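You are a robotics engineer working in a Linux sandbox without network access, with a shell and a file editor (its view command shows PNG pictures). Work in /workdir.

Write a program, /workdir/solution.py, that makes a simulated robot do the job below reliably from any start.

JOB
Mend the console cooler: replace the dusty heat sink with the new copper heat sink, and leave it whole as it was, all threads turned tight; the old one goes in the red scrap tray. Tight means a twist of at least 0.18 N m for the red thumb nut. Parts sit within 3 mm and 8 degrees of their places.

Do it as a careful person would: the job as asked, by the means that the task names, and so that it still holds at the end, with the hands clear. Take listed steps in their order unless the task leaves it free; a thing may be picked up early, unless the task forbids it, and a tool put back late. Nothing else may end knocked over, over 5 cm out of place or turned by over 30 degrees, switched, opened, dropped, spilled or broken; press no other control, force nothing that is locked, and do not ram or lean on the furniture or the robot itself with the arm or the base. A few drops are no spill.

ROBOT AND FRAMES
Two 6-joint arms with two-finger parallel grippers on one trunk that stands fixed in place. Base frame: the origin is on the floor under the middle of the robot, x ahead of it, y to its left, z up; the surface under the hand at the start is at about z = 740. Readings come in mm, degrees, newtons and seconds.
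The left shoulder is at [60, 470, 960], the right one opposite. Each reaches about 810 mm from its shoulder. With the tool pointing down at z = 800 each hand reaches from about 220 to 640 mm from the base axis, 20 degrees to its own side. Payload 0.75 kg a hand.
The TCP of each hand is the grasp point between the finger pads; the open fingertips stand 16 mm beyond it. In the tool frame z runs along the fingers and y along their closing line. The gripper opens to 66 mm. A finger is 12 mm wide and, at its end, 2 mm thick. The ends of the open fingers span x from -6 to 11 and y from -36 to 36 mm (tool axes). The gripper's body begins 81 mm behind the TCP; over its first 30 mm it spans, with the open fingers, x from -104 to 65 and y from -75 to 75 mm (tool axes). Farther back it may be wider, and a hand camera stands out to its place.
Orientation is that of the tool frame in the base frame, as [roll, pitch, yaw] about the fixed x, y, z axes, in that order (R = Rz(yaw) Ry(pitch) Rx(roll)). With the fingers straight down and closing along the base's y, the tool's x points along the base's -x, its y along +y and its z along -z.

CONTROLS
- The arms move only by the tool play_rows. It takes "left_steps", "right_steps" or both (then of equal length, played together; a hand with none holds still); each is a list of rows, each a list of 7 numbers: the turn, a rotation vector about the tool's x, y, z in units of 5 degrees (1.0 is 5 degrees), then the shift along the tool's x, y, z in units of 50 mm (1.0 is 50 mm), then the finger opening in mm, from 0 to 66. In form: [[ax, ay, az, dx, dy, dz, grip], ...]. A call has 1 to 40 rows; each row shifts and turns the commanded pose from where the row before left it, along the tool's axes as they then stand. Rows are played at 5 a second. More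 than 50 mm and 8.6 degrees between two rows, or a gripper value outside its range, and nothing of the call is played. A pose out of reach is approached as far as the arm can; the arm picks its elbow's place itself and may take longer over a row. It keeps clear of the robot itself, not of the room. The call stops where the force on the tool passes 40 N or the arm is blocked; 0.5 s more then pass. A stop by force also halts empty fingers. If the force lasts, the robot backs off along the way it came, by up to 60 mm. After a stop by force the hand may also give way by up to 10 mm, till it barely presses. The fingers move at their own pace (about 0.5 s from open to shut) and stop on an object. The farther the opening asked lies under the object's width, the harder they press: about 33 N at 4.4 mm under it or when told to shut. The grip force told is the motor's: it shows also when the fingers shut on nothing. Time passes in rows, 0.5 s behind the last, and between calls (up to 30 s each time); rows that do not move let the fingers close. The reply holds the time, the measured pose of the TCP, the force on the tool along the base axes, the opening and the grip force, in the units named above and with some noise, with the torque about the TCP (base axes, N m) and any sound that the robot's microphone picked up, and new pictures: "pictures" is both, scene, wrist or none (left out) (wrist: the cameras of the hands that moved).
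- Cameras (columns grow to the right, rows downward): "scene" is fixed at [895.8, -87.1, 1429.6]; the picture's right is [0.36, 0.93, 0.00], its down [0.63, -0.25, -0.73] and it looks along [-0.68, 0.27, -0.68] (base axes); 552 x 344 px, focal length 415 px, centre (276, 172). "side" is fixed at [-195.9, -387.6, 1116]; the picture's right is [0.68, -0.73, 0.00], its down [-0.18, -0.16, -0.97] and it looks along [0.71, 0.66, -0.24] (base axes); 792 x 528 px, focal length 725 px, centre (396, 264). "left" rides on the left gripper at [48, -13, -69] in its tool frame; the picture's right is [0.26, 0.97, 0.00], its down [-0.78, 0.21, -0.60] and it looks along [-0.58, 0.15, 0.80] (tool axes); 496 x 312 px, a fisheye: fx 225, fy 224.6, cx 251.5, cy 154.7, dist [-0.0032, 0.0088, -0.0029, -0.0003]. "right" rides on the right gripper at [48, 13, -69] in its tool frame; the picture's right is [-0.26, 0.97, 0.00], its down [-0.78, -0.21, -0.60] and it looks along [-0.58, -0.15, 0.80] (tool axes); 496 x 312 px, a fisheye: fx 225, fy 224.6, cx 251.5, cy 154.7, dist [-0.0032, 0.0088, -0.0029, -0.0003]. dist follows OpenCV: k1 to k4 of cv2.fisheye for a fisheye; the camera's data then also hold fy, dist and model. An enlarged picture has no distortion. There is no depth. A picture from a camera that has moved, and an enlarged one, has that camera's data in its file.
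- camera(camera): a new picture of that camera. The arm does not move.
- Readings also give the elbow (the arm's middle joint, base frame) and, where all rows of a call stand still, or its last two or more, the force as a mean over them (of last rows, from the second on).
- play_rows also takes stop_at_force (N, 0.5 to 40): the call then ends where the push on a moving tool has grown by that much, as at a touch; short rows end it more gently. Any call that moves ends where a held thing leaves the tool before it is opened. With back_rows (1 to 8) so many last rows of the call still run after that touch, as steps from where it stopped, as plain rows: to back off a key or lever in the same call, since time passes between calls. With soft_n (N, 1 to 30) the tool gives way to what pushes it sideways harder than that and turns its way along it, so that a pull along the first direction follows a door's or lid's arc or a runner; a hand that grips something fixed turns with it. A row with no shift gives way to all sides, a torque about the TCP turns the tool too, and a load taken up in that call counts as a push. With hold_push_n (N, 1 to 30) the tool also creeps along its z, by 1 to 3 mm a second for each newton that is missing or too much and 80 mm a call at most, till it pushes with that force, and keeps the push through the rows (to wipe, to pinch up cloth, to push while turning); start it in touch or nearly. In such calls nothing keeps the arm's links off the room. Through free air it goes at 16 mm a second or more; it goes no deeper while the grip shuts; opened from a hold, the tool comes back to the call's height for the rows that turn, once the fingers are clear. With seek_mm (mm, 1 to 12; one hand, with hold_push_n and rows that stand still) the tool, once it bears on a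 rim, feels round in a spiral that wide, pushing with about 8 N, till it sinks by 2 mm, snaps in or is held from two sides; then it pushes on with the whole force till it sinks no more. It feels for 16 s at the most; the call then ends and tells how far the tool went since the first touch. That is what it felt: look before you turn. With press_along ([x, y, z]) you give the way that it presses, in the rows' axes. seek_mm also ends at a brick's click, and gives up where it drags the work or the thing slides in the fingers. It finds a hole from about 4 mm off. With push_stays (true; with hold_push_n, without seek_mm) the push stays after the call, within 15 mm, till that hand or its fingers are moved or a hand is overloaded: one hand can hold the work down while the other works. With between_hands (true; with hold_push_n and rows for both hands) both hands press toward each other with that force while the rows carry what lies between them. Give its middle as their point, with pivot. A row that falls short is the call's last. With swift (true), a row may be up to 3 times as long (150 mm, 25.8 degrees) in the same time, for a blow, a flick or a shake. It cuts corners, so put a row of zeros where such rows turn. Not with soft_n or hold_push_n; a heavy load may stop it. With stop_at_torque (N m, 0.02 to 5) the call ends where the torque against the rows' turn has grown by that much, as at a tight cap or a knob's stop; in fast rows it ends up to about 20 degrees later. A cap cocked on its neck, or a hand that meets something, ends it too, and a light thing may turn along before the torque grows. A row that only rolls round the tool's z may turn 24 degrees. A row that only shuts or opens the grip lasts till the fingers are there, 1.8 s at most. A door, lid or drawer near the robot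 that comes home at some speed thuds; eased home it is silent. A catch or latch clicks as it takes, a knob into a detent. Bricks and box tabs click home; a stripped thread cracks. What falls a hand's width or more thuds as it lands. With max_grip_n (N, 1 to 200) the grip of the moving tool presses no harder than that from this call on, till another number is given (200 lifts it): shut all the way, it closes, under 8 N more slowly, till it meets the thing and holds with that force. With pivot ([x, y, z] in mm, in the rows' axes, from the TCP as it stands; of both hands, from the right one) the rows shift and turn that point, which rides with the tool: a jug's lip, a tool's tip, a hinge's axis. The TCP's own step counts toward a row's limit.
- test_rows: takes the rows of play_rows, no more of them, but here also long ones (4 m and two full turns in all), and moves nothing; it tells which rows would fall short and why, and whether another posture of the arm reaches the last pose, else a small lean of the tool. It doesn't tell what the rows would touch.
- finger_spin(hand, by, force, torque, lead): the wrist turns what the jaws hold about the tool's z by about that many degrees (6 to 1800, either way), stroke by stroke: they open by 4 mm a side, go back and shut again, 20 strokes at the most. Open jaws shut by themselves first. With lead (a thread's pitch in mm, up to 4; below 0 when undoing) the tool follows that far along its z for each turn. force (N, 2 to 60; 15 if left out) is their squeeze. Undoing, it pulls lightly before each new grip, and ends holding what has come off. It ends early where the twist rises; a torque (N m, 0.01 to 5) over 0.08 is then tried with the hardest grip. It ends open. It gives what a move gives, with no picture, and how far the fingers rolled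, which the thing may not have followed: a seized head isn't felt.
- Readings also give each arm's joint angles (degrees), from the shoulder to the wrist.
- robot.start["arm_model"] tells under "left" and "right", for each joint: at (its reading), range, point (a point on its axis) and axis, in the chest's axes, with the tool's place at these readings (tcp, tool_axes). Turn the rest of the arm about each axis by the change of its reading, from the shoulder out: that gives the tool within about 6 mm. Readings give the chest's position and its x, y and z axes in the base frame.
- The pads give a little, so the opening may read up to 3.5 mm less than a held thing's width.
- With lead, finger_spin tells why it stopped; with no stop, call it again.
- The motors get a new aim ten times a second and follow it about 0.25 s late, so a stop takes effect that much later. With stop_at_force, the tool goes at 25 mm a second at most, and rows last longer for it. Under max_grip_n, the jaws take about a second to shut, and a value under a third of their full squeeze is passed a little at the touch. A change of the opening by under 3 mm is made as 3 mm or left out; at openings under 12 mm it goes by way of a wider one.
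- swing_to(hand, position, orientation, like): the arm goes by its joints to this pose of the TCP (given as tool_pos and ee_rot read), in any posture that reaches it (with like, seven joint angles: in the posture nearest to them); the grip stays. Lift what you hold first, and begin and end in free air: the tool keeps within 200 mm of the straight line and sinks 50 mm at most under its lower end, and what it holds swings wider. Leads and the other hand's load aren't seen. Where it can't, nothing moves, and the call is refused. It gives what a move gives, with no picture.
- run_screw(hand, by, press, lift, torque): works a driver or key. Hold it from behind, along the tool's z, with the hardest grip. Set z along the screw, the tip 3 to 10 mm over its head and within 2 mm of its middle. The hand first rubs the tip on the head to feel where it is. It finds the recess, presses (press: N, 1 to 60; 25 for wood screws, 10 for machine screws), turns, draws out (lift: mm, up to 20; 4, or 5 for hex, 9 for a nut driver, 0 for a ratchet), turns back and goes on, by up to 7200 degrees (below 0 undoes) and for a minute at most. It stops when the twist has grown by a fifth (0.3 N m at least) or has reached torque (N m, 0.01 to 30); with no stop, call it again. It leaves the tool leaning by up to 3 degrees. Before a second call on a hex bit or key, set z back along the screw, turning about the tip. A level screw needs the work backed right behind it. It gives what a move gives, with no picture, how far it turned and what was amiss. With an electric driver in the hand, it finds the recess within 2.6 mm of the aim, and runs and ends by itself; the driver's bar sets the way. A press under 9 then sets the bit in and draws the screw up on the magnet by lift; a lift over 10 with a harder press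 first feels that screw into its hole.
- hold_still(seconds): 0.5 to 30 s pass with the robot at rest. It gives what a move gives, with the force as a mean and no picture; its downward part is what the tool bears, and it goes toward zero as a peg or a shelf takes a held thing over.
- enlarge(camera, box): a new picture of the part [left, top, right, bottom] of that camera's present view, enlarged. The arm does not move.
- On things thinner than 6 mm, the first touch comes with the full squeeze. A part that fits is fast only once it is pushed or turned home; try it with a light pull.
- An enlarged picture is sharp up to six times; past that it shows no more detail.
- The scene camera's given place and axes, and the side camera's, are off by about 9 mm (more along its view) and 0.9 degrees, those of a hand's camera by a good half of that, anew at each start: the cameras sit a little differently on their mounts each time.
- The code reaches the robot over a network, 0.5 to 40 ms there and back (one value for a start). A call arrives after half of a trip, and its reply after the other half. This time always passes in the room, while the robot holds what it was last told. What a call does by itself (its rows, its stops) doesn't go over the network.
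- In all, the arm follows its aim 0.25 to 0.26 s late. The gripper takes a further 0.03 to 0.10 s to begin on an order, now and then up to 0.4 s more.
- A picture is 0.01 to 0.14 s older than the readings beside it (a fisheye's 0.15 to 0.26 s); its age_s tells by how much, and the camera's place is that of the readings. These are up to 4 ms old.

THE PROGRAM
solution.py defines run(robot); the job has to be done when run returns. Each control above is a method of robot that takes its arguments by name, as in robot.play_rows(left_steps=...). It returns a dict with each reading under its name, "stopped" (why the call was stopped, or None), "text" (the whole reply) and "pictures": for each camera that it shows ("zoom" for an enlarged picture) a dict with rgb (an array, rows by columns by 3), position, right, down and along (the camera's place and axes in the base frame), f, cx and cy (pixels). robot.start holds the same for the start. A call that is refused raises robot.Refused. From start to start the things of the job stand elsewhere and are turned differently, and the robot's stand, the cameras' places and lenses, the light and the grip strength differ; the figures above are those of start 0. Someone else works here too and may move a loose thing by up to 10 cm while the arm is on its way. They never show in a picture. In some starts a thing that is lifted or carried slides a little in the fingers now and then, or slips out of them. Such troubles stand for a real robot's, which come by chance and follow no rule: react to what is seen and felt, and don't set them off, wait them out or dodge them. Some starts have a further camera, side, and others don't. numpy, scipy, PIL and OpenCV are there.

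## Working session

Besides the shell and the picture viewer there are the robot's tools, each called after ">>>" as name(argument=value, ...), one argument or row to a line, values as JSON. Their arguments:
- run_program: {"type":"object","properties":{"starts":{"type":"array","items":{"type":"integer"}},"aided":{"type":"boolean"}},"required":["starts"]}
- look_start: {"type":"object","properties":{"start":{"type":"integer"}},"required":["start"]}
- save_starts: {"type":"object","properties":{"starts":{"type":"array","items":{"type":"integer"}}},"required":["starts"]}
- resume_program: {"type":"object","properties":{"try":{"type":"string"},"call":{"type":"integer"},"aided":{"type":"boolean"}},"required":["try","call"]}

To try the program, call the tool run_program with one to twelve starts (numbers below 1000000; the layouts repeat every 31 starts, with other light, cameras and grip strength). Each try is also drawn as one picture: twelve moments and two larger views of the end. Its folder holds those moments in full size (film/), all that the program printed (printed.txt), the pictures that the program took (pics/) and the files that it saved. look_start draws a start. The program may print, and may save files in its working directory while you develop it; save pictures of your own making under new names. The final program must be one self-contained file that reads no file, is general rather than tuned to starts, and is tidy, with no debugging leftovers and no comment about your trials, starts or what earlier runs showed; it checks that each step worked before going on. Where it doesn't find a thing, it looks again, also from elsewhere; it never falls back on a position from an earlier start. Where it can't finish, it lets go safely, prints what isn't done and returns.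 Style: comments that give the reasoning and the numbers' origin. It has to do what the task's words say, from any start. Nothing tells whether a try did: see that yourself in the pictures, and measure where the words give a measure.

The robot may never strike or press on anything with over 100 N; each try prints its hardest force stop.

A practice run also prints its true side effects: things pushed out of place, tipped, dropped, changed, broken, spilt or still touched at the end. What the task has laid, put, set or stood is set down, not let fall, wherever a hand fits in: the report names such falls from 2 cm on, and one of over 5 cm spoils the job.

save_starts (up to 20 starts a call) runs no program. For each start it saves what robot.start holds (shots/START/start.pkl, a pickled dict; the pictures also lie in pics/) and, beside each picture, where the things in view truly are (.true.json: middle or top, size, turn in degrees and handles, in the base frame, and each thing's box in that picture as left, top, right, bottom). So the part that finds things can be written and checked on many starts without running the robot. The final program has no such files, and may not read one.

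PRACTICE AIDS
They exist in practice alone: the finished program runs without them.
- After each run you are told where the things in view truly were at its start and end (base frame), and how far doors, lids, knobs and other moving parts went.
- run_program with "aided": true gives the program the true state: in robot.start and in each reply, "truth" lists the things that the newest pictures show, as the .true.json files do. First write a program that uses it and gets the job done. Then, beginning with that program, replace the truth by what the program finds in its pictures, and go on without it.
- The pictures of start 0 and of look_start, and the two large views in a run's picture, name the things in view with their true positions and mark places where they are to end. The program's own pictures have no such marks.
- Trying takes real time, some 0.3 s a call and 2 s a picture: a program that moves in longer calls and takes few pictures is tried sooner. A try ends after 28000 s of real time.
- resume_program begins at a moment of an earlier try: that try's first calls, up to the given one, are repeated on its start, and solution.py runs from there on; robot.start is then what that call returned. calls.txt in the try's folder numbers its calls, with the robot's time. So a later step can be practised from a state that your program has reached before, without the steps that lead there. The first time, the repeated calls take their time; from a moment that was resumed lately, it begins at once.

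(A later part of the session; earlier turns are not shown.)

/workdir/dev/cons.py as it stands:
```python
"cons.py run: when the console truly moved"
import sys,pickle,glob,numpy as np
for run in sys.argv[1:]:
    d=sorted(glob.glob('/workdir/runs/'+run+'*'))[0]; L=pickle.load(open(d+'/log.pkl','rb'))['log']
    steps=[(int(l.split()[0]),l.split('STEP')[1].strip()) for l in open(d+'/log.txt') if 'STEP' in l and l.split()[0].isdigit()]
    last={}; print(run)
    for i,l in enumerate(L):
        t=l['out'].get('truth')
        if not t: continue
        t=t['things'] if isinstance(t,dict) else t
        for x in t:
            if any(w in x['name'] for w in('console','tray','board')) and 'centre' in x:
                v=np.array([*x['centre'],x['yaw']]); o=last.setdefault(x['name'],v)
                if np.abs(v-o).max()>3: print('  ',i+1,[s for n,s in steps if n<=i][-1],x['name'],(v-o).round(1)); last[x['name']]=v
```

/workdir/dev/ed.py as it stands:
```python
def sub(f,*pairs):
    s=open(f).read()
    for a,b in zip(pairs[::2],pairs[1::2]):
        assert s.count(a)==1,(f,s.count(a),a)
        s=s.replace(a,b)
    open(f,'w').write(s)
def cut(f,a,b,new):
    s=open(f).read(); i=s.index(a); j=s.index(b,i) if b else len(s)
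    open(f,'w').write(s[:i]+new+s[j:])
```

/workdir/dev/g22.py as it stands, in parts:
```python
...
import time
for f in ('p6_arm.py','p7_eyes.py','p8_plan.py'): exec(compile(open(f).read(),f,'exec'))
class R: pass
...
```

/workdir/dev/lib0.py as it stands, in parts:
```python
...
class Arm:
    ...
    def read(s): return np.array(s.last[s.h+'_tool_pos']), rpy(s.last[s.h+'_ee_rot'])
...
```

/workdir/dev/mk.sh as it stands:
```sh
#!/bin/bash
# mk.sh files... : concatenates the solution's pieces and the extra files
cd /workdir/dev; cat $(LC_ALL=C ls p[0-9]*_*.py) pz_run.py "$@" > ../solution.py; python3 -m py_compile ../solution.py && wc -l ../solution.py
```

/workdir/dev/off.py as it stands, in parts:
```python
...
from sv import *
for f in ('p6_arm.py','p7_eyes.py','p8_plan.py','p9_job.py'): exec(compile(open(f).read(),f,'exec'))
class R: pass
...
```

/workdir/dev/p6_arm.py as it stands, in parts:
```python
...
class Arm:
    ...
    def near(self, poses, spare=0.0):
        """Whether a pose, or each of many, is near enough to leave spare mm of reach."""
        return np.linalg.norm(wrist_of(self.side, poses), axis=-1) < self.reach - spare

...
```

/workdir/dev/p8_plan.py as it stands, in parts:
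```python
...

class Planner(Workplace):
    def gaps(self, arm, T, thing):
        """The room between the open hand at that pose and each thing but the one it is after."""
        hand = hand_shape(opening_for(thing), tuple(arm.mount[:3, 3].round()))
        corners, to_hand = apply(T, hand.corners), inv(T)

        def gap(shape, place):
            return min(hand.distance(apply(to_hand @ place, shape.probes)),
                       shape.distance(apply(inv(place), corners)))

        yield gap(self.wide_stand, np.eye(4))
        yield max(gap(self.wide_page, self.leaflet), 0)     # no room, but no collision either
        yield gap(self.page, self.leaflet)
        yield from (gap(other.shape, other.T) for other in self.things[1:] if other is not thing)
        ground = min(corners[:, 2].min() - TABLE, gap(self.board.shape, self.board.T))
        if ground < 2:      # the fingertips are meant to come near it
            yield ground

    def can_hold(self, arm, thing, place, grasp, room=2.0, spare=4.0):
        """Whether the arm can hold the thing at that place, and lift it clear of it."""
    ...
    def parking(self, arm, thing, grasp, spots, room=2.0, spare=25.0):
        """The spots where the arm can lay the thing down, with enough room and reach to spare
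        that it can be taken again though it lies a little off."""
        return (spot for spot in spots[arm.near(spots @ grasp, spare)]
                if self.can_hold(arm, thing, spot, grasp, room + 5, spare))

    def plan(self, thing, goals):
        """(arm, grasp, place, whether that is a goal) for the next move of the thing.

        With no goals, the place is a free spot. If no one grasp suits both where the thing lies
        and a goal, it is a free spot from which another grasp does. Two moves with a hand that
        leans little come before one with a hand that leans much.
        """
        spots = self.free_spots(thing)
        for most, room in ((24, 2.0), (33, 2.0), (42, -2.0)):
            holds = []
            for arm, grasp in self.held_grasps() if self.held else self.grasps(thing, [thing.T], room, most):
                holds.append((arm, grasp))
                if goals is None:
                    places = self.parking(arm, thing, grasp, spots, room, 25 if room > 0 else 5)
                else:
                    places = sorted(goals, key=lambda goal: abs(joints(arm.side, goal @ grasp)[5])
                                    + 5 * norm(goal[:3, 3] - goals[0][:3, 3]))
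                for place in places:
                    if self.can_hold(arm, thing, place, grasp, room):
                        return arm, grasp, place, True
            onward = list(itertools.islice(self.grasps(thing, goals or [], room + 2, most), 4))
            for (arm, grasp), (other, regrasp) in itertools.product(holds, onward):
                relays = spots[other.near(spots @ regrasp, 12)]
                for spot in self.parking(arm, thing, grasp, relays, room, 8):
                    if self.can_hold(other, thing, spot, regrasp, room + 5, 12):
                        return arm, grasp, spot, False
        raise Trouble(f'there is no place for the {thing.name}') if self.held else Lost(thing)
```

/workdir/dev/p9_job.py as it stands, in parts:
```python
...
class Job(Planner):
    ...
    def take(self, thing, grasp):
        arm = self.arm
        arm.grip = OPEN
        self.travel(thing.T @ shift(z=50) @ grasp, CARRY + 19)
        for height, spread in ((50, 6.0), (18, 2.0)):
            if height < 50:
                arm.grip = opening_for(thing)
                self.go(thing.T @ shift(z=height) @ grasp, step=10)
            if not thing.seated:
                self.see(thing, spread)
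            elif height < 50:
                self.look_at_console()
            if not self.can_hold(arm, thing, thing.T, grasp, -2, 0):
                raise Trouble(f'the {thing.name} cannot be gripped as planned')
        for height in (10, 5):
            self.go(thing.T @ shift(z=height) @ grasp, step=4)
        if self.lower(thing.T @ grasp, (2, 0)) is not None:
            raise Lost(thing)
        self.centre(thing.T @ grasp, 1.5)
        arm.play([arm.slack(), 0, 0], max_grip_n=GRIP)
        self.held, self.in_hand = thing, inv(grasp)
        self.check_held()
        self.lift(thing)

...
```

```bash
cd /workdir/dev; cat > t1.py <<'E'
exec(open('ed.py').read())
sub('p8_plan.py','''class Planner(Workplace):
''','''class Planner(Workplace):
    least_room = -2.0       # what the present plan may shrink to, once things are seen from near

''','''            yield ground
''','''            yield ground if ground > -2 else -np.inf
''','''        leans little come before one with a hand that leans much.
''','''        leans little come before one with a hand that leans much. At the very last, the hand's
        box, which is larger than the hand, may overlap a neighbour by 15 mm.
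''','''(42, -2.0)):
            holds = []
''','''(42, -2.0), (42, -15.0)):
            holds, self.least_room = [], min(room - 2, -2)
''')
s=open('p9_job.py').read(); print(s.count(', -2, 0)')); s=s.replace(', -2, 0)',', self.least_room, 0)'); open('p9_job.py','w').write(s)
E
python3 t1.py; grep -n "least_room" p9_job.py; (timeout 570 python3 g33.py 1 3 5 6 7 0 2 > /tmp/a.txt 2>&1 &) ; timeout 570 python3 g33.py 8 10 17 25 30 18 13 > /tmp/b.txt 2>&1; cat /tmp/a.txt /tmp/b.txt
```

```text
3
83:            if not self.can_hold(arm, thing, thing.T, grasp, self.least_room, 0):
136:                  if self.can_hold(arm, thing, place, grasp, self.least_room, 0)), None)
163:            if not self.can_hold(self.arm, thing, place, inv(self.in_hand), self.least_room, 0):
1 0 18 ['r21!', 'r21!', 'r0!']
3 0 36 ['r21!']
5 0 54 ['r0!', 'r0!', 'r15!', 'r9!', 'r0!']
6 0 72 ['r6!']
7 0 90 ['r21!', 'r18!', 'r21!', 'r24!', 'r21!']
0 0 108 []
2 0 126 ['r21!', 'r0!', 'r15!']
8 0 18 []
10 0 36 ['r6!', 'r6!', 'r27!', 'r12!', 'r6!', 'r3!']
17 0 54 ['r15!', 'r0(342,288)>!r3!']
25 0 69 ['r3!']
30 0 87 ['r27!', 'r0!']
18 0 105 ['l0!']
13 0 123 ['l18!']
```

```bash
cd /workdir/dev; cat > t1.py <<'E'
exec(open('ed.py').read())
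sub('p8_plan.py','''        return (spot for spot in spots[arm.near(spots @ grasp, spare)]
                if self.can_hold(arm, thing, spot, grasp, room + 5, spare))''','''        return (spot for spot in spots[arm.near(spots @ grasp, spare)]
                if self.can_hold(arm, thing, spot, grasp, max(room + 5, 3), spare))''',
'regrasp, room + 5, 12)','regrasp, max(room + 5, 3), 12)')
E
python3 t1.py; sed -n '/def plan/,$p' p8_plan.py; ./mk.sh x_dbg.py e9.py
```

```text
    def plan(self, thing, goals):
        """(arm, grasp, place, whether that is a goal) for the next move of the thing.

        With no goals, the place is a free spot. If no one grasp suits both where the thing lies
        and a goal, it is a free spot from which another grasp does. Two moves with a hand that
        leans little come before one with a hand that leans much. At the very last, the hand's
        box, which is larger than the hand, may overlap a neighbour by 15 mm.
        """
        spots = self.free_spots(thing)
        for most, room in ((24, 2.0), (33, 2.0), (42, -2.0), (42, -15.0)):
            holds, self.least_room = [], min(room - 2, -2)
            for arm, grasp in self.held_grasps() if self.held else self.grasps(thing, [thing.T], room, most):
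                holds.append((arm, grasp))
                if goals is None:
                    places = self.parking(arm, thing, grasp, spots, room, 25 if room > 0 else 5)
                else:
                    places = sorted(goals, key=lambda goal: abs(joints(arm.side, goal @ grasp)[5])
                                    + 5 * norm(goal[:3, 3] - goals[0][:3, 3]))
                for place in places:
                    if self.can_hold(arm, thing, place, grasp, room):
                        return arm, grasp, place, True
            onward = list(itertools.islice(self.grasps(thing, goals or [], room + 2, most), 4))
            for (arm, grasp), (other, regrasp) in itertools.product(holds, onward):
                relays = spots[other.near(spots @ regrasp, 12)]
                for spot in self.parking(arm, thing, grasp, relays, room, 8):
                    if self.can_hold(other, thing, spot, regrasp, max(room + 5, 3), 12):
                        return arm, grasp, spot, False
        raise Trouble(f'there is no place for the {thing.name}') if self.held else Lost(thing)
2039 ../solution.py
```

>>> run_program(
  starts=[156,158,160,161,162,163,165,172,180,185,173,168],
  aided=true,
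)

```text
start 156: the program ran to its end; ended at 1180 s after 906 calls; force stops 0; side effects: none; picture: runs/049_start156/film.png
truly, at the start (base frame, mm): open games console middle [392.0, -117.0, 801.0], turned -140.0 degrees; copper heat sink middle [290.0, -320.0, 768.0], turned -74.0 degrees; blue air collar middle [396.0, -121.0, 813.0], turned -140.0 degrees; processor fan middle [396.0, -121.0, 822.0], turned -140.0 degrees; clamp bar middle [396.0, -121.0, 834.0], turned -140.0 degrees; red thumb nut middle [432.0, -90.0, 846.0], turned -140.0 degrees; red thumb nut middle [359.0, -152.0, 846.0], turned -140.0 degrees; dusty heat sink middle [396.0, -121.0, 787.0], turned -140.0 degrees; scrap tray top [571.0, -5.0, 756.0], turned -138.0 degrees; console cooler leaflet middle [527.0, -369.0, 873.0], turned -130.0 degrees; beige job board middle [354.0, -130.0, 746.0], turned -138.0 degrees; red scrap tray middle [571.0, -5.0, 766.0], turned -138.0 degrees
truly, at the end (base frame, mm): open games console middle [392.0, -119.0, 801.0], turned -140.0 degrees; copper heat sink middle [395.0, -122.0, 787.0], turned -140.0 degrees; blue air collar middle [396.0, -122.0, 813.0], turned -141.0 degrees; processor fan middle [396.0, -122.0, 822.0], turned -140.0 degrees; clamp bar middle [396.0, -123.0, 834.0], turned -140.0 degrees; red thumb nut middle [432.0, -92.0, 846.0], turned 91.0 degrees; red thumb nut middle [358.0, -153.0, 846.0], turned -4.0 degrees; dusty heat sink middle [574.0, -3.0, 772.0], turned -138.0 degrees; scrap tray top [571.0, -6.0, 756.0], turned -138.0 degrees; console cooler leaflet middle [527.0, -369.0, 873.0], turned -130.0 degrees; beige job board middle [353.0, -130.0, 746.0], turned -138.0 degrees
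done
cpu 71.15618902

start 158: the program ran to its end; ended at 1153 s after 922 calls; force stops 0; side effects: none; picture: runs/049_start158/film.png
truly, at the start (base frame, mm): open games console middle [430.0, -160.0, 801.0], turned -146.0 degrees; copper heat sink middle [322.0, -398.0, 768.0], turned 125.0 degrees; blue air collar middle [433.0, -164.0, 813.0], turned -146.0 degrees; processor fan middle [433.0, -164.0, 822.0], turned -146.0 degrees; clamp bar middle [433.0, -164.0, 834.0], turned -146.0 degrees; red thumb nut middle [472.0, -137.0, 846.0], turned -146.0 degrees; red thumb nut middle [393.0, -191.0, 846.0], turned -146.0 degrees; dusty heat sink middle [433.0, -164.0, 787.0], turned -146.0 degrees; scrap tray top [641.0, -77.0, 756.0], turned -140.0 degrees; beige job board middle [418.0, -193.0, 746.0], turned -140.0 degrees; console cooler leaflet middle [611.0, -430.0, 873.0], turned -144.0 degrees; red scrap tray middle [641.0, -77.0, 766.0], turned -140.0 degrees
truly, at the end (base frame, mm): open games console middle [423.0, -163.0, 801.0], turned -147.0 degrees; copper heat sink middle [425.0, -167.0, 787.0], turned -147.0 degrees; blue air collar middle [426.0, -167.0, 813.0], turned -147.0 degrees; processor fan middle [426.0, -166.0, 822.0], turned -147.0 degrees; clamp bar middle [426.0, -167.0, 834.0], turned -147.0 degrees; red thumb nut middle [466.0, -141.0, 846.0], turned -97.0 degrees; red thumb nut middle [385.0, -193.0, 846.0], turned 74.0 degrees; dusty heat sink middle [618.0, -76.0, 772.0], turned -140.0 degrees; scrap tray top [640.0, -76.0, 756.0], turned -140.0 degrees; beige job board middle [418.0, -193.0, 746.0], turned -140.0 degrees; console cooler leaflet middle [611.0, -430.0, 873.0], turned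 -144.0 degrees
Trying again: the air collar is not where it was
Trying again: the first thumb nut is not where it was
done
cpu 53.120620314

start 160: the program ran to its end; ended at 1235 s after 969 calls; force stops 1, the hardest at 44 N; side effects: none; picture: runs/049_start160/film.png
truly, at the start (base frame, mm): open games console middle [358.0, -128.0, 801.0], turned -133.0 degrees; copper heat sink middle [273.0, -431.0, 764.0], turned 38.0 degrees; blue air collar middle [362.0, -131.0, 813.0], turned -133.0 degrees; processor fan middle [362.0, -131.0, 822.0], turned -133.0 degrees; clamp bar middle [362.0, -131.0, 834.0], turned -133.0 degrees; red thumb nut middle [395.0, -96.0, 846.0], turned -133.0 degrees; red thumb nut middle [329.0, -166.0, 846.0], turned -133.0 degrees; dusty heat sink middle [362.0, -131.0, 787.0], turned -133.0 degrees; scrap tray top [529.0, -43.0, 756.0], turned -133.0 degrees; red scrap tray middle [529.0, -43.0, 766.0], turned -133.0 degrees; console cooler leaflet middle [554.0, -426.0, 873.0], turned -147.0 degrees; beige job board middle [321.0, -184.0, 746.0], turned -133.0 degrees
truly, at the end (base frame, mm): open games console middle [357.0, -130.0, 801.0], turned -133.0 degrees; copper heat sink middle [360.0, -133.0, 787.0], turned 47.0 degrees; blue air collar middle [361.0, -133.0, 813.0], turned -133.0 degrees; processor fan middle [360.0, -132.0, 822.0], turned -133.0 degrees; clamp bar middle [361.0, -132.0, 834.0], turned -133.0 degrees; red thumb nut middle [393.0, -98.0, 846.0], turned 8.0 degrees; red thumb nut middle [328.0, -168.0, 846.0], turned -45.0 degrees; dusty heat sink middle [528.0, -45.0, 772.0], turned 17.0 degrees; scrap tray top [529.0, -44.0, 756.0], turned -133.0 degrees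; beige job board middle [321.0, -184.0, 746.0], turned -133.0 degrees; console cooler leaflet middle [627.0, -545.0, 873.0], turned -112.0 degrees
Trying again: the dusty heat sink is not where it was
Trying again: the air collar is not where it was
Trying again: the right arm was stopped in row 4 (right hand): the force on the tool passed its limit at 44 N (the readings are from after the stop); the commanded pose is now the measured one
done
cpu 75.157171834

start 161: the program ran to its end; ended at 1139 s after 872 calls; force stops 0; side effects: none; picture: runs/049_start161/film.png
truly, at the start (base frame, mm): open games console middle [354.0, -159.0, 801.0], turned -142.0 degrees; copper heat sink middle [266.0, -387.0, 768.0], turned -118.0 degrees; blue air collar middle [357.0, -163.0, 813.0], turned -142.0 degrees; processor fan middle [357.0, -163.0, 822.0], turned -142.0 degrees; clamp bar middle [357.0, -163.0, 834.0], turned -142.0 degrees; red thumb nut middle [395.0, -134.0, 846.0], turned -142.0 degrees; red thumb nut middle [319.0, -192.0, 846.0], turned -142.0 degrees; dusty heat sink middle [357.0, -163.0, 787.0], turned -142.0 degrees; scrap tray top [574.0, -12.0, 756.0], turned -136.0 degrees; console cooler leaflet middle [630.0, -347.0, 873.0], turned -124.0 degrees; beige job board middle [360.0, -144.0, 746.0], turned -136.0 degrees; red scrap tray middle [574.0, -12.0, 766.0], turned -136.0 degrees
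truly, at the end (base frame, mm): open games console middle [351.0, -162.0, 801.0], turned -142.0 degrees; copper heat sink middle [354.0, -167.0, 787.0], turned -143.0 degrees; blue air collar middle [354.0, -166.0, 813.0], turned -142.0 degrees; processor fan middle [355.0, -166.0, 822.0], turned -143.0 degrees; clamp bar middle [354.0, -166.0, 834.0], turned -143.0 degrees; red thumb nut middle [392.0, -137.0, 846.0], turned 63.0 degrees; red thumb nut middle [316.0, -196.0, 846.0], turned 78.0 degrees; dusty heat sink middle [576.0, -11.0, 772.0], turned 61.0 degrees; scrap tray top [574.0, -12.0, 756.0], turned -136.0 degrees; beige job board middle [360.0, -143.0, 746.0], turned -136.0 degrees; console cooler leaflet middle [630.0, -347.0, 873.0], turned -124.0 degrees
Trying again: the first thumb nut is not where it was
done
cpu 68.643133974

start 162: the program ran to its end; ended at 494 s after 321 calls; force stops 0; side effects: console fan is still touched; picture: runs/049_start162/film.png
truly, at the start (base frame, mm): open games console middle [386.0, -127.0, 801.0], turned -125.0 degrees; copper heat sink middle [297.0, -288.0, 768.0], turned -96.0 degrees; blue air collar middle [390.0, -130.0, 813.0], turned -125.0 degrees; processor fan middle [390.0, -130.0, 822.0], turned -125.0 degrees; clamp bar middle [390.0, -130.0, 834.0], turned -125.0 degrees; red thumb nut middle [417.0, -91.0, 846.0], turned -125.0 degrees; red thumb nut middle [362.0, -169.0, 846.0], turned -125.0 degrees; dusty heat sink middle [390.0, -130.0, 787.0], turned -125.0 degrees; scrap tray top [558.0, -9.0, 756.0], turned -132.0 degrees; console cooler leaflet middle [597.0, -313.0, 873.0], turned -139.0 degrees; red scrap tray middle [558.0, -9.0, 766.0], turned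 -132.0 degrees; beige job board middle [352.0, -153.0, 746.0], turned -132.0 degrees
truly, at the end (base frame, mm): open games console middle [386.0, -127.0, 801.0], turned -125.0 degrees; copper heat sink middle [297.0, -288.0, 768.0], turned -96.0 degrees; blue air collar middle [389.0, -130.0, 813.0], turned -125.0 degrees; processor fan middle [192.0, -506.0, 893.0], turned 149.0 degrees; clamp bar middle [291.0, -593.0, 744.0], turned 168.0 degrees; red thumb nut middle [311.0, -437.0, 747.0], turned -106.0 degrees; red thumb nut middle [396.0, -633.0, 747.0], turned 27.0 degrees; dusty heat sink middle [390.0, -130.0, 787.0], turned -125.0 degrees; scrap tray top [558.0, -9.0, 756.0], turned -132.0 degrees; beige job board middle [353.0, -153.0, 746.0], turned -132.0 degrees
Trying again: the right arm fell short
Trying again: the right arm fell short
Trying again: the right arm fell short
Trying again: the right arm fell short
Trying again: the right arm fell short
Trying again: the right arm fell short
Trying again: the right arm fell short
Trying again: the right arm fell short
Trying again: the right arm fell short
take off the fan
in go_
    try: _go(W,*p,**k)
         ~~~^^^^^^^^^^
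  File "solution.py", line 1484, in go
    super().go(*poses, **options)
    ~~~~~~~~~~^^^^^^^^^^^^^^^^^^^
  File "solution.py", line 923, in go
    raise Trouble(f'the {self.arm.side} arm fell short')
<run_path>.Trouble: the right arm fell short

cpu 40.052435126

start 163: the program ran to its end; ended at 1244 s after 947 calls; force stops 0; side effects: none; picture: runs/049_start163/film.png
truly, at the start (base frame, mm): open games console middle [370.0, -171.0, 801.0], turned -124.0 degrees; copper heat sink middle [293.0, -453.0, 768.0], turned -117.0 degrees; blue air collar middle [374.0, -174.0, 813.0], turned -124.0 degrees; processor fan middle [374.0, -174.0, 822.0], turned -124.0 degrees; clamp bar middle [374.0, -174.0, 834.0], turned -124.0 degrees; red thumb nut middle [401.0, -134.0, 846.0], turned -124.0 degrees; red thumb nut middle [348.0, -214.0, 846.0], turned -124.0 degrees; dusty heat sink middle [374.0, -174.0, 787.0], turned -124.0 degrees; scrap tray top [588.0, -36.0, 756.0], turned -132.0 degrees; beige job board middle [383.0, -181.0, 746.0], turned -132.0 degrees; red scrap tray middle [588.0, -36.0, 766.0], turned -132.0 degrees; console cooler leaflet middle [625.0, -352.0, 873.0], turned -123.0 degrees
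truly, at the end (base frame, mm): open games console middle [366.0, -175.0, 801.0], turned -125.0 degrees; copper heat sink middle [370.0, -177.0, 787.0], turned -125.0 degrees; blue air collar middle [370.0, -178.0, 813.0], turned -125.0 degrees; processor fan middle [370.0, -178.0, 822.0], turned -125.0 degrees; clamp bar middle [370.0, -177.0, 834.0], turned -125.0 degrees; red thumb nut middle [398.0, -138.0, 846.0], turned 26.0 degrees; red thumb nut middle [343.0, -217.0, 846.0], turned -112.0 degrees; dusty heat sink middle [591.0, -34.0, 772.0], turned 62.0 degrees; scrap tray top [588.0, -36.0, 756.0], turned -132.0 degrees; beige job board middle [383.0, -181.0, 746.0], turned -132.0 degrees; console cooler leaflet middle [625.0, -352.0, 873.0], turned -123.0 degrees
done
cpu 51.020710819

start 165: the program ran to its end; ended at 527 s after 322 calls; force stops 0; side effects: none; picture: runs/049_start165/film.png
truly, at the start (base frame, mm): open games console middle [381.0, -128.0, 801.0], turned -135.0 degrees; copper heat sink middle [295.0, -289.0, 768.0], turned 146.0 degrees; blue air collar middle [384.0, -132.0, 813.0], turned -135.0 degrees; processor fan middle [384.0, -132.0, 822.0], turned -135.0 degrees; clamp bar middle [384.0, -132.0, 834.0], turned -135.0 degrees; red thumb nut middle [418.0, -98.0, 846.0], turned -135.0 degrees; red thumb nut middle [350.0, -166.0, 846.0], turned -135.0 degrees; dusty heat sink middle [384.0, -132.0, 787.0], turned -135.0 degrees; scrap tray top [554.0, -32.0, 756.0], turned -139.0 degrees; console cooler leaflet middle [553.0, -348.0, 873.0], turned -141.0 degrees; beige job board middle [333.0, -150.0, 746.0], turned -139.0 degrees; red scrap tray middle [554.0, -32.0, 766.0], turned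 -139.0 degrees
truly, at the end (base frame, mm): 
Trying again: the clamp bar is not where it was
Trying again: the clamp bar is not where it was
Trying again: the clamp bar is not where it was
Trying again: the clamp bar is not where it was
Trying again: the clamp bar is not where it was
Trying again: the clamp bar is not where it was
Trying again: the clamp bar is not where it was
Trying again: the clamp bar is not where it was
Trying again: the clamp bar is not where it was
take off the clamp bar
say('  plan',t.name,o[0].side,'lean %.0f'%(180-tilt_of(o[1])),o[2][:3,3].round(),'%.0f'%yaw_of(o[2]),o[3]); return o
  File "solution.py", line 1425, in plan
    raise Trouble(f'there is no place for the {thing.name}') if self.held else Lost(thing)
<run_path>.Lost: the clamp bar is not where it was

cpu 117.024295302

start 172: the program ran to its end; ended at 1173 s after 871 calls; force stops 0; side effects: none; picture: runs/049_start172/film.png
truly, at the start (base frame, mm): open games console middle [361.0, -135.0, 801.0], turned -133.0 degrees; copper heat sink middle [258.0, -269.0, 768.0], turned -37.0 degrees; blue air collar middle [365.0, -138.0, 813.0], turned -133.0 degrees; processor fan middle [365.0, -138.0, 822.0], turned -133.0 degrees; clamp bar middle [365.0, -138.0, 834.0], turned -133.0 degrees; red thumb nut middle [397.0, -103.0, 846.0], turned -133.0 degrees; red thumb nut middle [332.0, -174.0, 846.0], turned -133.0 degrees; dusty heat sink middle [365.0, -138.0, 787.0], turned -133.0 degrees; scrap tray top [553.0, -36.0, 756.0], turned -135.0 degrees; console cooler leaflet middle [562.0, -399.0, 873.0], turned -152.0 degrees; beige job board middle [340.0, -169.0, 746.0], turned -135.0 degrees; red scrap tray middle [553.0, -36.0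, 766.0], turned -135.0 degrees
truly, at the end (base frame, mm): open games console middle [360.0, -137.0, 801.0], turned -133.0 degrees; copper heat sink middle [364.0, -140.0, 787.0], turned 47.0 degrees; blue air collar middle [364.0, -140.0, 813.0], turned -133.0 degrees; processor fan middle [364.0, -140.0, 822.0], turned -133.0 degrees; clamp bar middle [364.0, -140.0, 834.0], turned -133.0 degrees; red thumb nut middle [397.0, -105.0, 846.0], turned -51.0 degrees; red thumb nut middle [331.0, -175.0, 846.0], turned 84.0 degrees; dusty heat sink middle [556.0, -37.0, 772.0], turned 15.0 degrees; scrap tray top [553.0, -36.0, 756.0], turned -135.0 degrees; beige job board middle [340.0, -169.0, 746.0], turned -135.0 degrees; console cooler leaflet middle [612.0, -495.0, 873.0], turned -123.0 degrees
done
cpu 54.292078112

start 180: the program ran to its end; ended at 1160 s after 882 calls; force stops 0; side effects: none; picture: runs/049_start180/film.png
truly, at the start (base frame, mm): open games console middle [351.0, -133.0, 801.0], turned -138.0 degrees; copper heat sink middle [244.0, -445.0, 768.0], turned 140.0 degrees; blue air collar middle [355.0, -136.0, 813.0], turned -138.0 degrees; processor fan middle [355.0, -136.0, 822.0], turned -138.0 degrees; clamp bar middle [355.0, -136.0, 834.0], turned -138.0 degrees; red thumb nut middle [390.0, -104.0, 846.0], turned -138.0 degrees; red thumb nut middle [319.0, -169.0, 846.0], turned -138.0 degrees; dusty heat sink middle [355.0, -136.0, 787.0], turned -138.0 degrees; scrap tray top [540.0, -41.0, 756.0], turned -134.0 degrees; beige job board middle [331.0, -181.0, 746.0], turned -134.0 degrees; red scrap tray middle [540.0, -41.0, 766.0], turned -134.0 degrees; console cooler leaflet middle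 [569.0, -383.0, 873.0], turned -134.0 degrees
truly, at the end (base frame, mm): open games console middle [350.0, -136.0, 801.0], turned -138.0 degrees; copper heat sink middle [353.0, -139.0, 787.0], turned -138.0 degrees; blue air collar middle [354.0, -139.0, 813.0], turned -138.0 degrees; processor fan middle [354.0, -139.0, 822.0], turned -138.0 degrees; clamp bar middle [353.0, -140.0, 834.0], turned -138.0 degrees; red thumb nut middle [389.0, -107.0, 846.0], turned 97.0 degrees; red thumb nut middle [318.0, -171.0, 846.0], turned 91.0 degrees; dusty heat sink middle [542.0, -40.0, 772.0], turned 17.0 degrees; scrap tray top [540.0, -41.0, 756.0], turned -133.0 degrees; console cooler leaflet middle [569.0, -383.0, 873.0], turned -134.0 degrees; beige job board middle [331.0, -181.0, 746.0], turned -134.0 degrees
Trying again: the air collar is not where it was
done
cpu 58.082867447999995

start 185: the program ran to its end; ended at 1290 s after 1014 calls; force stops 0; side effects: none; picture: runs/049_start185/film.png
truly, at the start (base frame, mm): open games console middle [405.0, -120.0, 801.0], turned -114.0 degrees; copper heat sink middle [354.0, -321.0, 768.0], turned 79.0 degrees; blue air collar middle [409.0, -122.0, 813.0], turned -114.0 degrees; processor fan middle [409.0, -122.0, 822.0], turned -114.0 degrees; clamp bar middle [409.0, -122.0, 834.0], turned -114.0 degrees; red thumb nut middle [428.0, -78.0, 846.0], turned -114.0 degrees; red thumb nut middle [390.0, -166.0, 846.0], turned -114.0 degrees; dusty heat sink middle [409.0, -122.0, 787.0], turned -114.0 degrees; scrap tray top [595.0, 49.0, 756.0], turned -126.0 degrees; beige job board middle [406.0, -116.0, 746.0], turned -126.0 degrees; red scrap tray middle [595.0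, 49.0, 766.0], turned -126.0 degrees; console cooler leaflet middle [608.0, -374.0, 873.0], turned -133.0 degrees
truly, at the end (base frame, mm): open games console middle [402.0, -123.0, 801.0], turned -115.0 degrees; copper heat sink middle [407.0, -125.0, 787.0], turned 65.0 degrees; blue air collar middle [407.0, -126.0, 813.0], turned -115.0 degrees; processor fan middle [407.0, -125.0, 822.0], turned -115.0 degrees; clamp bar middle [407.0, -124.0, 834.0], turned -115.0 degrees; red thumb nut middle [386.0, -168.0, 846.0], turned -45.0 degrees; red thumb nut middle [427.0, -81.0, 846.0], turned 7.0 degrees; dusty heat sink middle [597.0, 48.0, 772.0], turned 159.0 degrees; scrap tray top [595.0, 49.0, 756.0], turned -126.0 degrees; console cooler leaflet middle [608.0, -374.0, 873.0], turned -133.0 degrees; beige job board middle [406.0, -116.0, 746.0], turned -126.0 degrees
Trying again: the clamp bar is not where it was
Trying again: the first thumb nut is not where it was
Trying again: the second thumb nut is not where it was
done
cpu 68.368890523

start 173: the program ran to its end; ended at 1256 s after 956 calls; force stops 0; side effects: none; picture: runs/049_start173/film.png
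truly, at the start (base frame, mm): open games console middle [455.0, 58.0, 801.0], turned -86.0 degrees; copper heat sink middle [534.0, -161.0, 768.0], turned -96.0 degrees; blue air collar middle [460.0, 58.0, 813.0], turned -86.0 degrees; processor fan middle [460.0, 58.0, 822.0], turned -86.0 degrees; clamp bar middle [460.0, 58.0, 834.0], turned -86.0 degrees; red thumb nut middle [457.0, 106.0, 846.0], turned -86.0 degrees; red thumb nut middle [464.0, 10.0, 846.0], turned -86.0 degrees; dusty heat sink middle [460.0, 58.0, 787.0], turned -86.0 degrees; scrap tray top [517.0, 301.0, 756.0], turned -91.0 degrees; beige job board middle [459.0, 56.0, 746.0], turned -91.0 degrees; red scrap tray middle [517.0, 301.0, 766.0], turned -91.0 degrees
truly, at the end (base frame, mm): open games console middle [453.0, 58.0, 801.0], turned -86.0 degrees; copper heat sink middle [458.0, 59.0, 787.0], turned -86.0 degrees; blue air collar middle [459.0, 58.0, 813.0], turned -86.0 degrees; processor fan middle [459.0, 58.0, 822.0], turned -86.0 degrees; clamp bar middle [458.0, 58.0, 834.0], turned -86.0 degrees; red thumb nut middle [455.0, 107.0, 846.0], turned 126.0 degrees; red thumb nut middle [462.0, 11.0, 846.0], turned 106.0 degrees; dusty heat sink middle [517.0, 302.0, 772.0], turned -16.0 degrees; scrap tray top [517.0, 301.0, 756.0], turned -91.0 degrees; red scrap tray middle [517.0, 301.0, 766.0], turned -91.0 degrees
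Trying again: the first thumb nut is not where it was
done
cpu 67.729442987

start 168: the program ran to its end; ended at 1202 s after 927 calls; force stops 0; side effects: none; picture: runs/049_start168/film.png
truly, at the start (base frame, mm): open games console middle [364.0, 104.0, 801.0], turned -94.0 degrees; copper heat sink middle [377.0, -57.0, 768.0], turned 144.0 degrees; blue air collar middle [369.0, 104.0, 813.0], turned -94.0 degrees; processor fan middle [369.0, 104.0, 822.0], turned -94.0 degrees; clamp bar middle [369.0, 104.0, 834.0], turned -94.0 degrees; red thumb nut middle [372.0, 151.0, 846.0], turned -94.0 degrees; red thumb nut middle [366.0, 56.0, 846.0], turned -94.0 degrees; dusty heat sink middle [369.0, 104.0, 787.0], turned -94.0 degrees; scrap tray top [429.0, 297.0, 756.0], turned -91.0 degrees; beige job board middle [368.0, 53.0, 746.0], turned -91.0 degrees; red scrap tray middle [429.0, 297.0, 766.0], turned -91.0 degrees; console cooler leaflet middle [676.0, 103.0, 873.0], turned -99.0 degrees
truly, at the end (base frame, mm): open games console middle [354.0, 110.0, 801.0], turned -92.0 degrees; copper heat sink middle [359.0, 110.0, 787.0], turned 88.0 degrees; blue air collar middle [359.0, 110.0, 813.0], turned -92.0 degrees; processor fan middle [360.0, 109.0, 822.0], turned -92.0 degrees; clamp bar middle [360.0, 110.0, 834.0], turned -92.0 degrees; red thumb nut middle [361.0, 158.0, 846.0], turned 27.0 degrees; red thumb nut middle [357.0, 62.0, 846.0], turned 78.0 degrees; dusty heat sink middle [430.0, 296.0, 772.0], turned -31.0 degrees; scrap tray top [429.0, 297.0, 756.0], turned -91.0 degrees; red scrap tray middle [429.0, 297.0, 766.0], turned -91.0 degrees
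done
cpu 61.086223416
```

```bash
cd /workdir/dev; python3 bm.py 049_start160 049_start172 049_start162 049_start165 049_start156 049_start158 049_start161 049_start163 049_start180 049_start185 049_start173 049_start168; python3 cons.py 049_start160 049_start172 | cut -c1-200 | head -40; for s in 160 172 162 165; do echo == $s; grep "  plan\|RECOVER\|TEXT" ../runs/049_start$s/log.txt | cut -c1-200 | head -22; done
```

```text
049_start160
   716 screw on the second thumb nut console cooler leaflet [  69. -118.    0.   34.]
   719 screw on the second thumb nut console cooler leaflet [ 4. -1.  0.  1.]
049_start172
   133 take off the first thumb nut console cooler leaflet [ 35. -86.   0.  23.]
   136 take off the first thumb nut console cooler leaflet [ 4. -4.  0.  2.]
   138 take off the first thumb nut console cooler leaflet [ 4. -2.  0.  1.]
   141 take off the first thumb nut console cooler leaflet [ 5. -3.  0.  2.]
== 160
 128   206   plan first thumb nut right lean 0 [ 290. -634.  740.] 137 True
 223   345   plan second thumb nut right lean 0 [ 348. -666.  740.] 167 True
 256   386   plan clamp bar right lean 0 [ 395. -348.  740.] -133 True
 288   426   plan fan right lean 0 [ 548. -185.  740.] -133 True
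 321   464   plan air collar right lean 0 [ 488. -260.  740.] -133 True
 355   503   plan dusty heat sink right lean 12 [521. -47. 757.] 17 True
 371   522    TEXT stopped in row 4 (right hand): the held thing left the tool; the commanded pose is now the measured one []
 371   522 RECOVER the dusty heat sink is not where it was | console 357 -129 801 y-133 t0; copper 274 -432 764 y39 t17; collar 498 -254 750 y-133 t0; fan 558 -181 747 y-133 t0; bar 404 -346 744 y-133
 384   537   plan dusty heat sink right lean 12 [521. -47. 757.] 17 True
 425   586   plan copper heat sink right lean 0 [ 354. -135.  771.] -133 True
 461   630   plan air collar right lean 0 [ 354. -135.  803.] -133 True
 465   635 RECOVER the air collar is not where it was | console 357 -129 801 y-133 t0; copper 361 -132 787 y47 t0; collar 520 -275 750 y-133 t0; fan 558 -181 747 y-133 t0; bar 404 -346 744 y-133 t0; n
 473   648   plan air collar right lean 9 [ 354. -135.  803.] -133 True
 518   694   plan fan right lean 0 [ 354. -136.  815.] -133 True
 555   734   plan clamp bar right lean 0 [ 354. -135.  830.] -133 True
 594   773   plan first thumb nut right lean 0 [ 387. -100.  839.] -133 True
 714   928   plan second thumb nut right lean 30 [ 321. -170.  839.] -133 True
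 719   938    TEXT stopped in row 4 (right hand): the force on the tool passed its limit at 44 N (the readings are from after the stop); the commanded pose is now the measured one []
 719   938 RECOVER the right arm was stopped in row 4 (right hand): the force on the tool passed its limit at 44 N (the readings are from after the stop); the commanded pose is now the measured one | 
 721   942   plan second thumb nut right lean 0 [ 321. -170.  839.] -133 True
== 172
 115   190   plan first thumb nut right lean 0 [ 372. -633.  740.] -180 True
 200   326   plan second thumb nut right lean 0 [ 333. -684.  740.] -135 True
 232   368   plan clamp bar right lean 0 [ 310. -604.  740.] 60 True
 264   414   plan fan right lean 0 [ 264. -367.  752.] -45 True
 296   458   plan air collar right lean 0 [ 569. -230.  740.] -150 True
 330   500   plan dusty heat sink right lean 21 [561. -37. 751.] 15 True
 366   543   plan copper heat sink right lean 0 [ 371. -141.  771.] -133 True
 401   590   plan air collar right lean 0 [ 371. -141.  803.] -133 True
 447   640   plan fan right lean 0 [ 371. -140.  815.] -133 True
 487   682   plan clamp bar right lean 0 [ 371. -140.  830.] -133 True
 528   734   plan first thumb nut right lean 0 [ 404. -105.  839.] -133 True
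 637   885   plan second thumb nut right lean 0 [ 339. -176.  839.] -43 True
== 162
 122   199   plan first thumb nut right lean 0 [ 310. -438.  740.] 108 True
 208   334   plan second thumb nut right lean 0 [ 394. -632.  740.] -117 True
 241   377   plan clamp bar right lean 0 [ 290. -592.  740.] 168 True
 273   420   plan fan right lean 0 [ 346. -685.  740.] -132 True
 293   447    TEXT None ["right hand out of reach, approached as far as the arm can: row 16 (row 16: the arm would meet the robot's body; short by 11.0 mm and 3.0 degrees)"]
 294   448 RECOVER the right arm fell short | console 386 -127 801 y-125 t0; copper 297 -288 768 y-96 t0; collar 389 -130 813 y-125 t0; fan 198 -491 890 y-130 t5; bar 291 -593 744 y168 t0; nut 311 -43
 294   448   plan fan right lean 0 [ 346. -685.  740.] 48 True
 296   453    TEXT None ["right hand out of reach, approached as far as the arm can: row 16 (row 16: the arm would meet the robot's body; short by 1.0 mm and 5.0 degrees)"]
 297   454 RECOVER the right arm fell short | console 386 -127 801 y-125 t0; copper 297 -288 768 y-96 t0; collar 389 -130 813 y-125 t0; fan 196 -502 893 y142 t6; bar 291 -593 744 y168 t0; nut 311 -437
 297   454   plan fan right lean 0 [ 346. -685.  740.] -117 True
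 299   459    TEXT None ["right hand out of reach, approached as far as the arm can: row 15 (row 15: the arm would meet the robot's body; short by 1.0 mm and 6.0 degrees)"]
 300   459 RECOVER the right arm fell short | console 386 -127 801 y-125 t0; copper 297 -288 768 y-96 t0; collar 389 -130 813 y-125 t0; fan 195 -491 891 y-148 t13; bar 291 -593 744 y168 t0; nut 311 -4
 300   459   plan fan right lean 0 [ 346. -685.  740.] 63 True
 302   463    TEXT None ["right hand out of reach, approached as far as the arm can: row 12 (row 12: the arm would meet the robot's body; short by 0.0 mm and 3.0 degrees)"]
 303   464 RECOVER the right arm fell short | console 386 -127 801 y-125 t0; copper 297 -288 768 y-96 t0; collar 389 -130 813 y-125 t0; fan 194 -502 893 y145 t19; bar 291 -593 744 y168 t0; nut 311 -43
 303   464   plan fan right lean 0 [ 346. -685.  740.] -102 True
 305   468    TEXT None ["right hand out of reach, approached as far as the arm can: row 14 (row 14: the arm would meet the robot's body; short by 1.0 mm and 7.0 degrees)"]
 306   469 RECOVER the right arm fell short | console 386 -127 801 y-125 t0; copper 297 -288 768 y-96 t0; collar 389 -130 813 y-125 t0; fan 195 -492 892 y-146 t21; bar 291 -593 744 y168 t0; nut 311 -4
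 306   469   plan fan right lean 0 [ 346. -685.  740.] 78 True
 308   473    TEXT None ["right hand out of reach, approached as far as the arm can: row 12 (row 12: the arm would meet the robot's body; short by 1.0 mm and 6.0 degrees)"]
 309   474 RECOVER the right arm fell short | console 386 -127 801 y-125 t0; copper 297 -288 768 y-96 t0; collar 389 -130 813 y-125 t0; fan 193 -505 893 y146 t22; bar 291 -593 744 y168 t0; nut 311 -43
 309   474   plan fan right lean 0 [ 346. -685.  740.] -87 True
== 165
 123   204   plan first thumb nut right lean 0 [ 512. -201.  740.] -49 True
 216   347   plan second thumb nut right lean 0 [ 356. -326.  740.] -49 True
 248   388   plan clamp bar right lean 6 [ 276. -637.  740.] 131 True
 266   415    TEXT None ["right hand out of reach, approached as far as the arm can: row 18 (row 18: the arm would meet the robot's body; short by 14.0 mm and 7.0 degrees)"]
 267   416 RECOVER the clamp bar is not where it was | console 381 -128 801 y-135 t0; copper 295 -289 768 y146 t0; collar 384 -132 813 y-135 t0; fan 384 -132 822 y-135 t0; bar 183 -450 884 y120 t20; n
 274   431 RECOVER the clamp bar is not where it was | console 381 -128 801 y-135 t0; copper 295 -289 768 y146 t0; collar 384 -132 813 y-135 t0; fan 384 -132 822 y-135 t0; bar 183 -450 884 y120 t20; n
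 280   443 RECOVER the clamp bar is not where it was | console 381 -128 801 y-135 t0; copper 295 -289 768 y146 t0; collar 384 -132 813 y-135 t0; fan 384 -132 822 y-135 t0; bar 183 -450 884 y120 t20; n
 286   454 RECOVER the clamp bar is not where it was | console 381 -128 801 y-135 t0; copper 295 -289 768 y146 t0; collar 384 -132 813 y-135 t0; fan 384 -132 822 y-135 t0; bar 183 -450 884 y120 t20; n
 292   466 RECOVER the clamp bar is not where it was | console 381 -128 801 y-135 t0; copper 295 -289 768 y146 t0; collar 384 -132 813 y-135 t0; fan 384 -132 822 y-135 t0; bar 183 -450 884 y120 t20; n
 298   478 RECOVER the clamp bar is not where it was | console 381 -128 801 y-135 t0; copper 295 -289 768 y146 t0; collar 384 -132 813 y-135 t0; fan 384 -132 822 y-135 t0; bar 183 -450 884 y120 t20; n
 304   490 RECOVER the clamp bar is not where it was | console 381 -128 801 y-135 t0; copper 295 -289 768 y146 t0; collar 384 -132 813 y-135 t0; fan 384 -132 822 y-135 t0; bar 183 -450 884 y120 t20; n
 310   503 RECOVER the clamp bar is not where it was | console 381 -128 801 y-135 t0; copper 295 -289 768 y146 t0; collar 384 -132 813 y-135 t0; fan 384 -132 822 y-135 t0; bar 183 -450 884 y120 t20; n
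 316   515 RECOVER the clamp bar is not where it was | console 381 -128 801 y-135 t0; copper 295 -289 768 y146 t0; collar 384 -132 813 y-135 t0; fan 384 -132 822 y-135 t0; bar 183 -450 884 y120 t20; n
    o=_plan(W,t,g); say('  plan',t.name,o[0].side,'lean %.0f'%(180-tilt_of(o[1])),o[2][:3,3].round(),'%.0f'%yaw_of(o[2]),o[3]); return o
```

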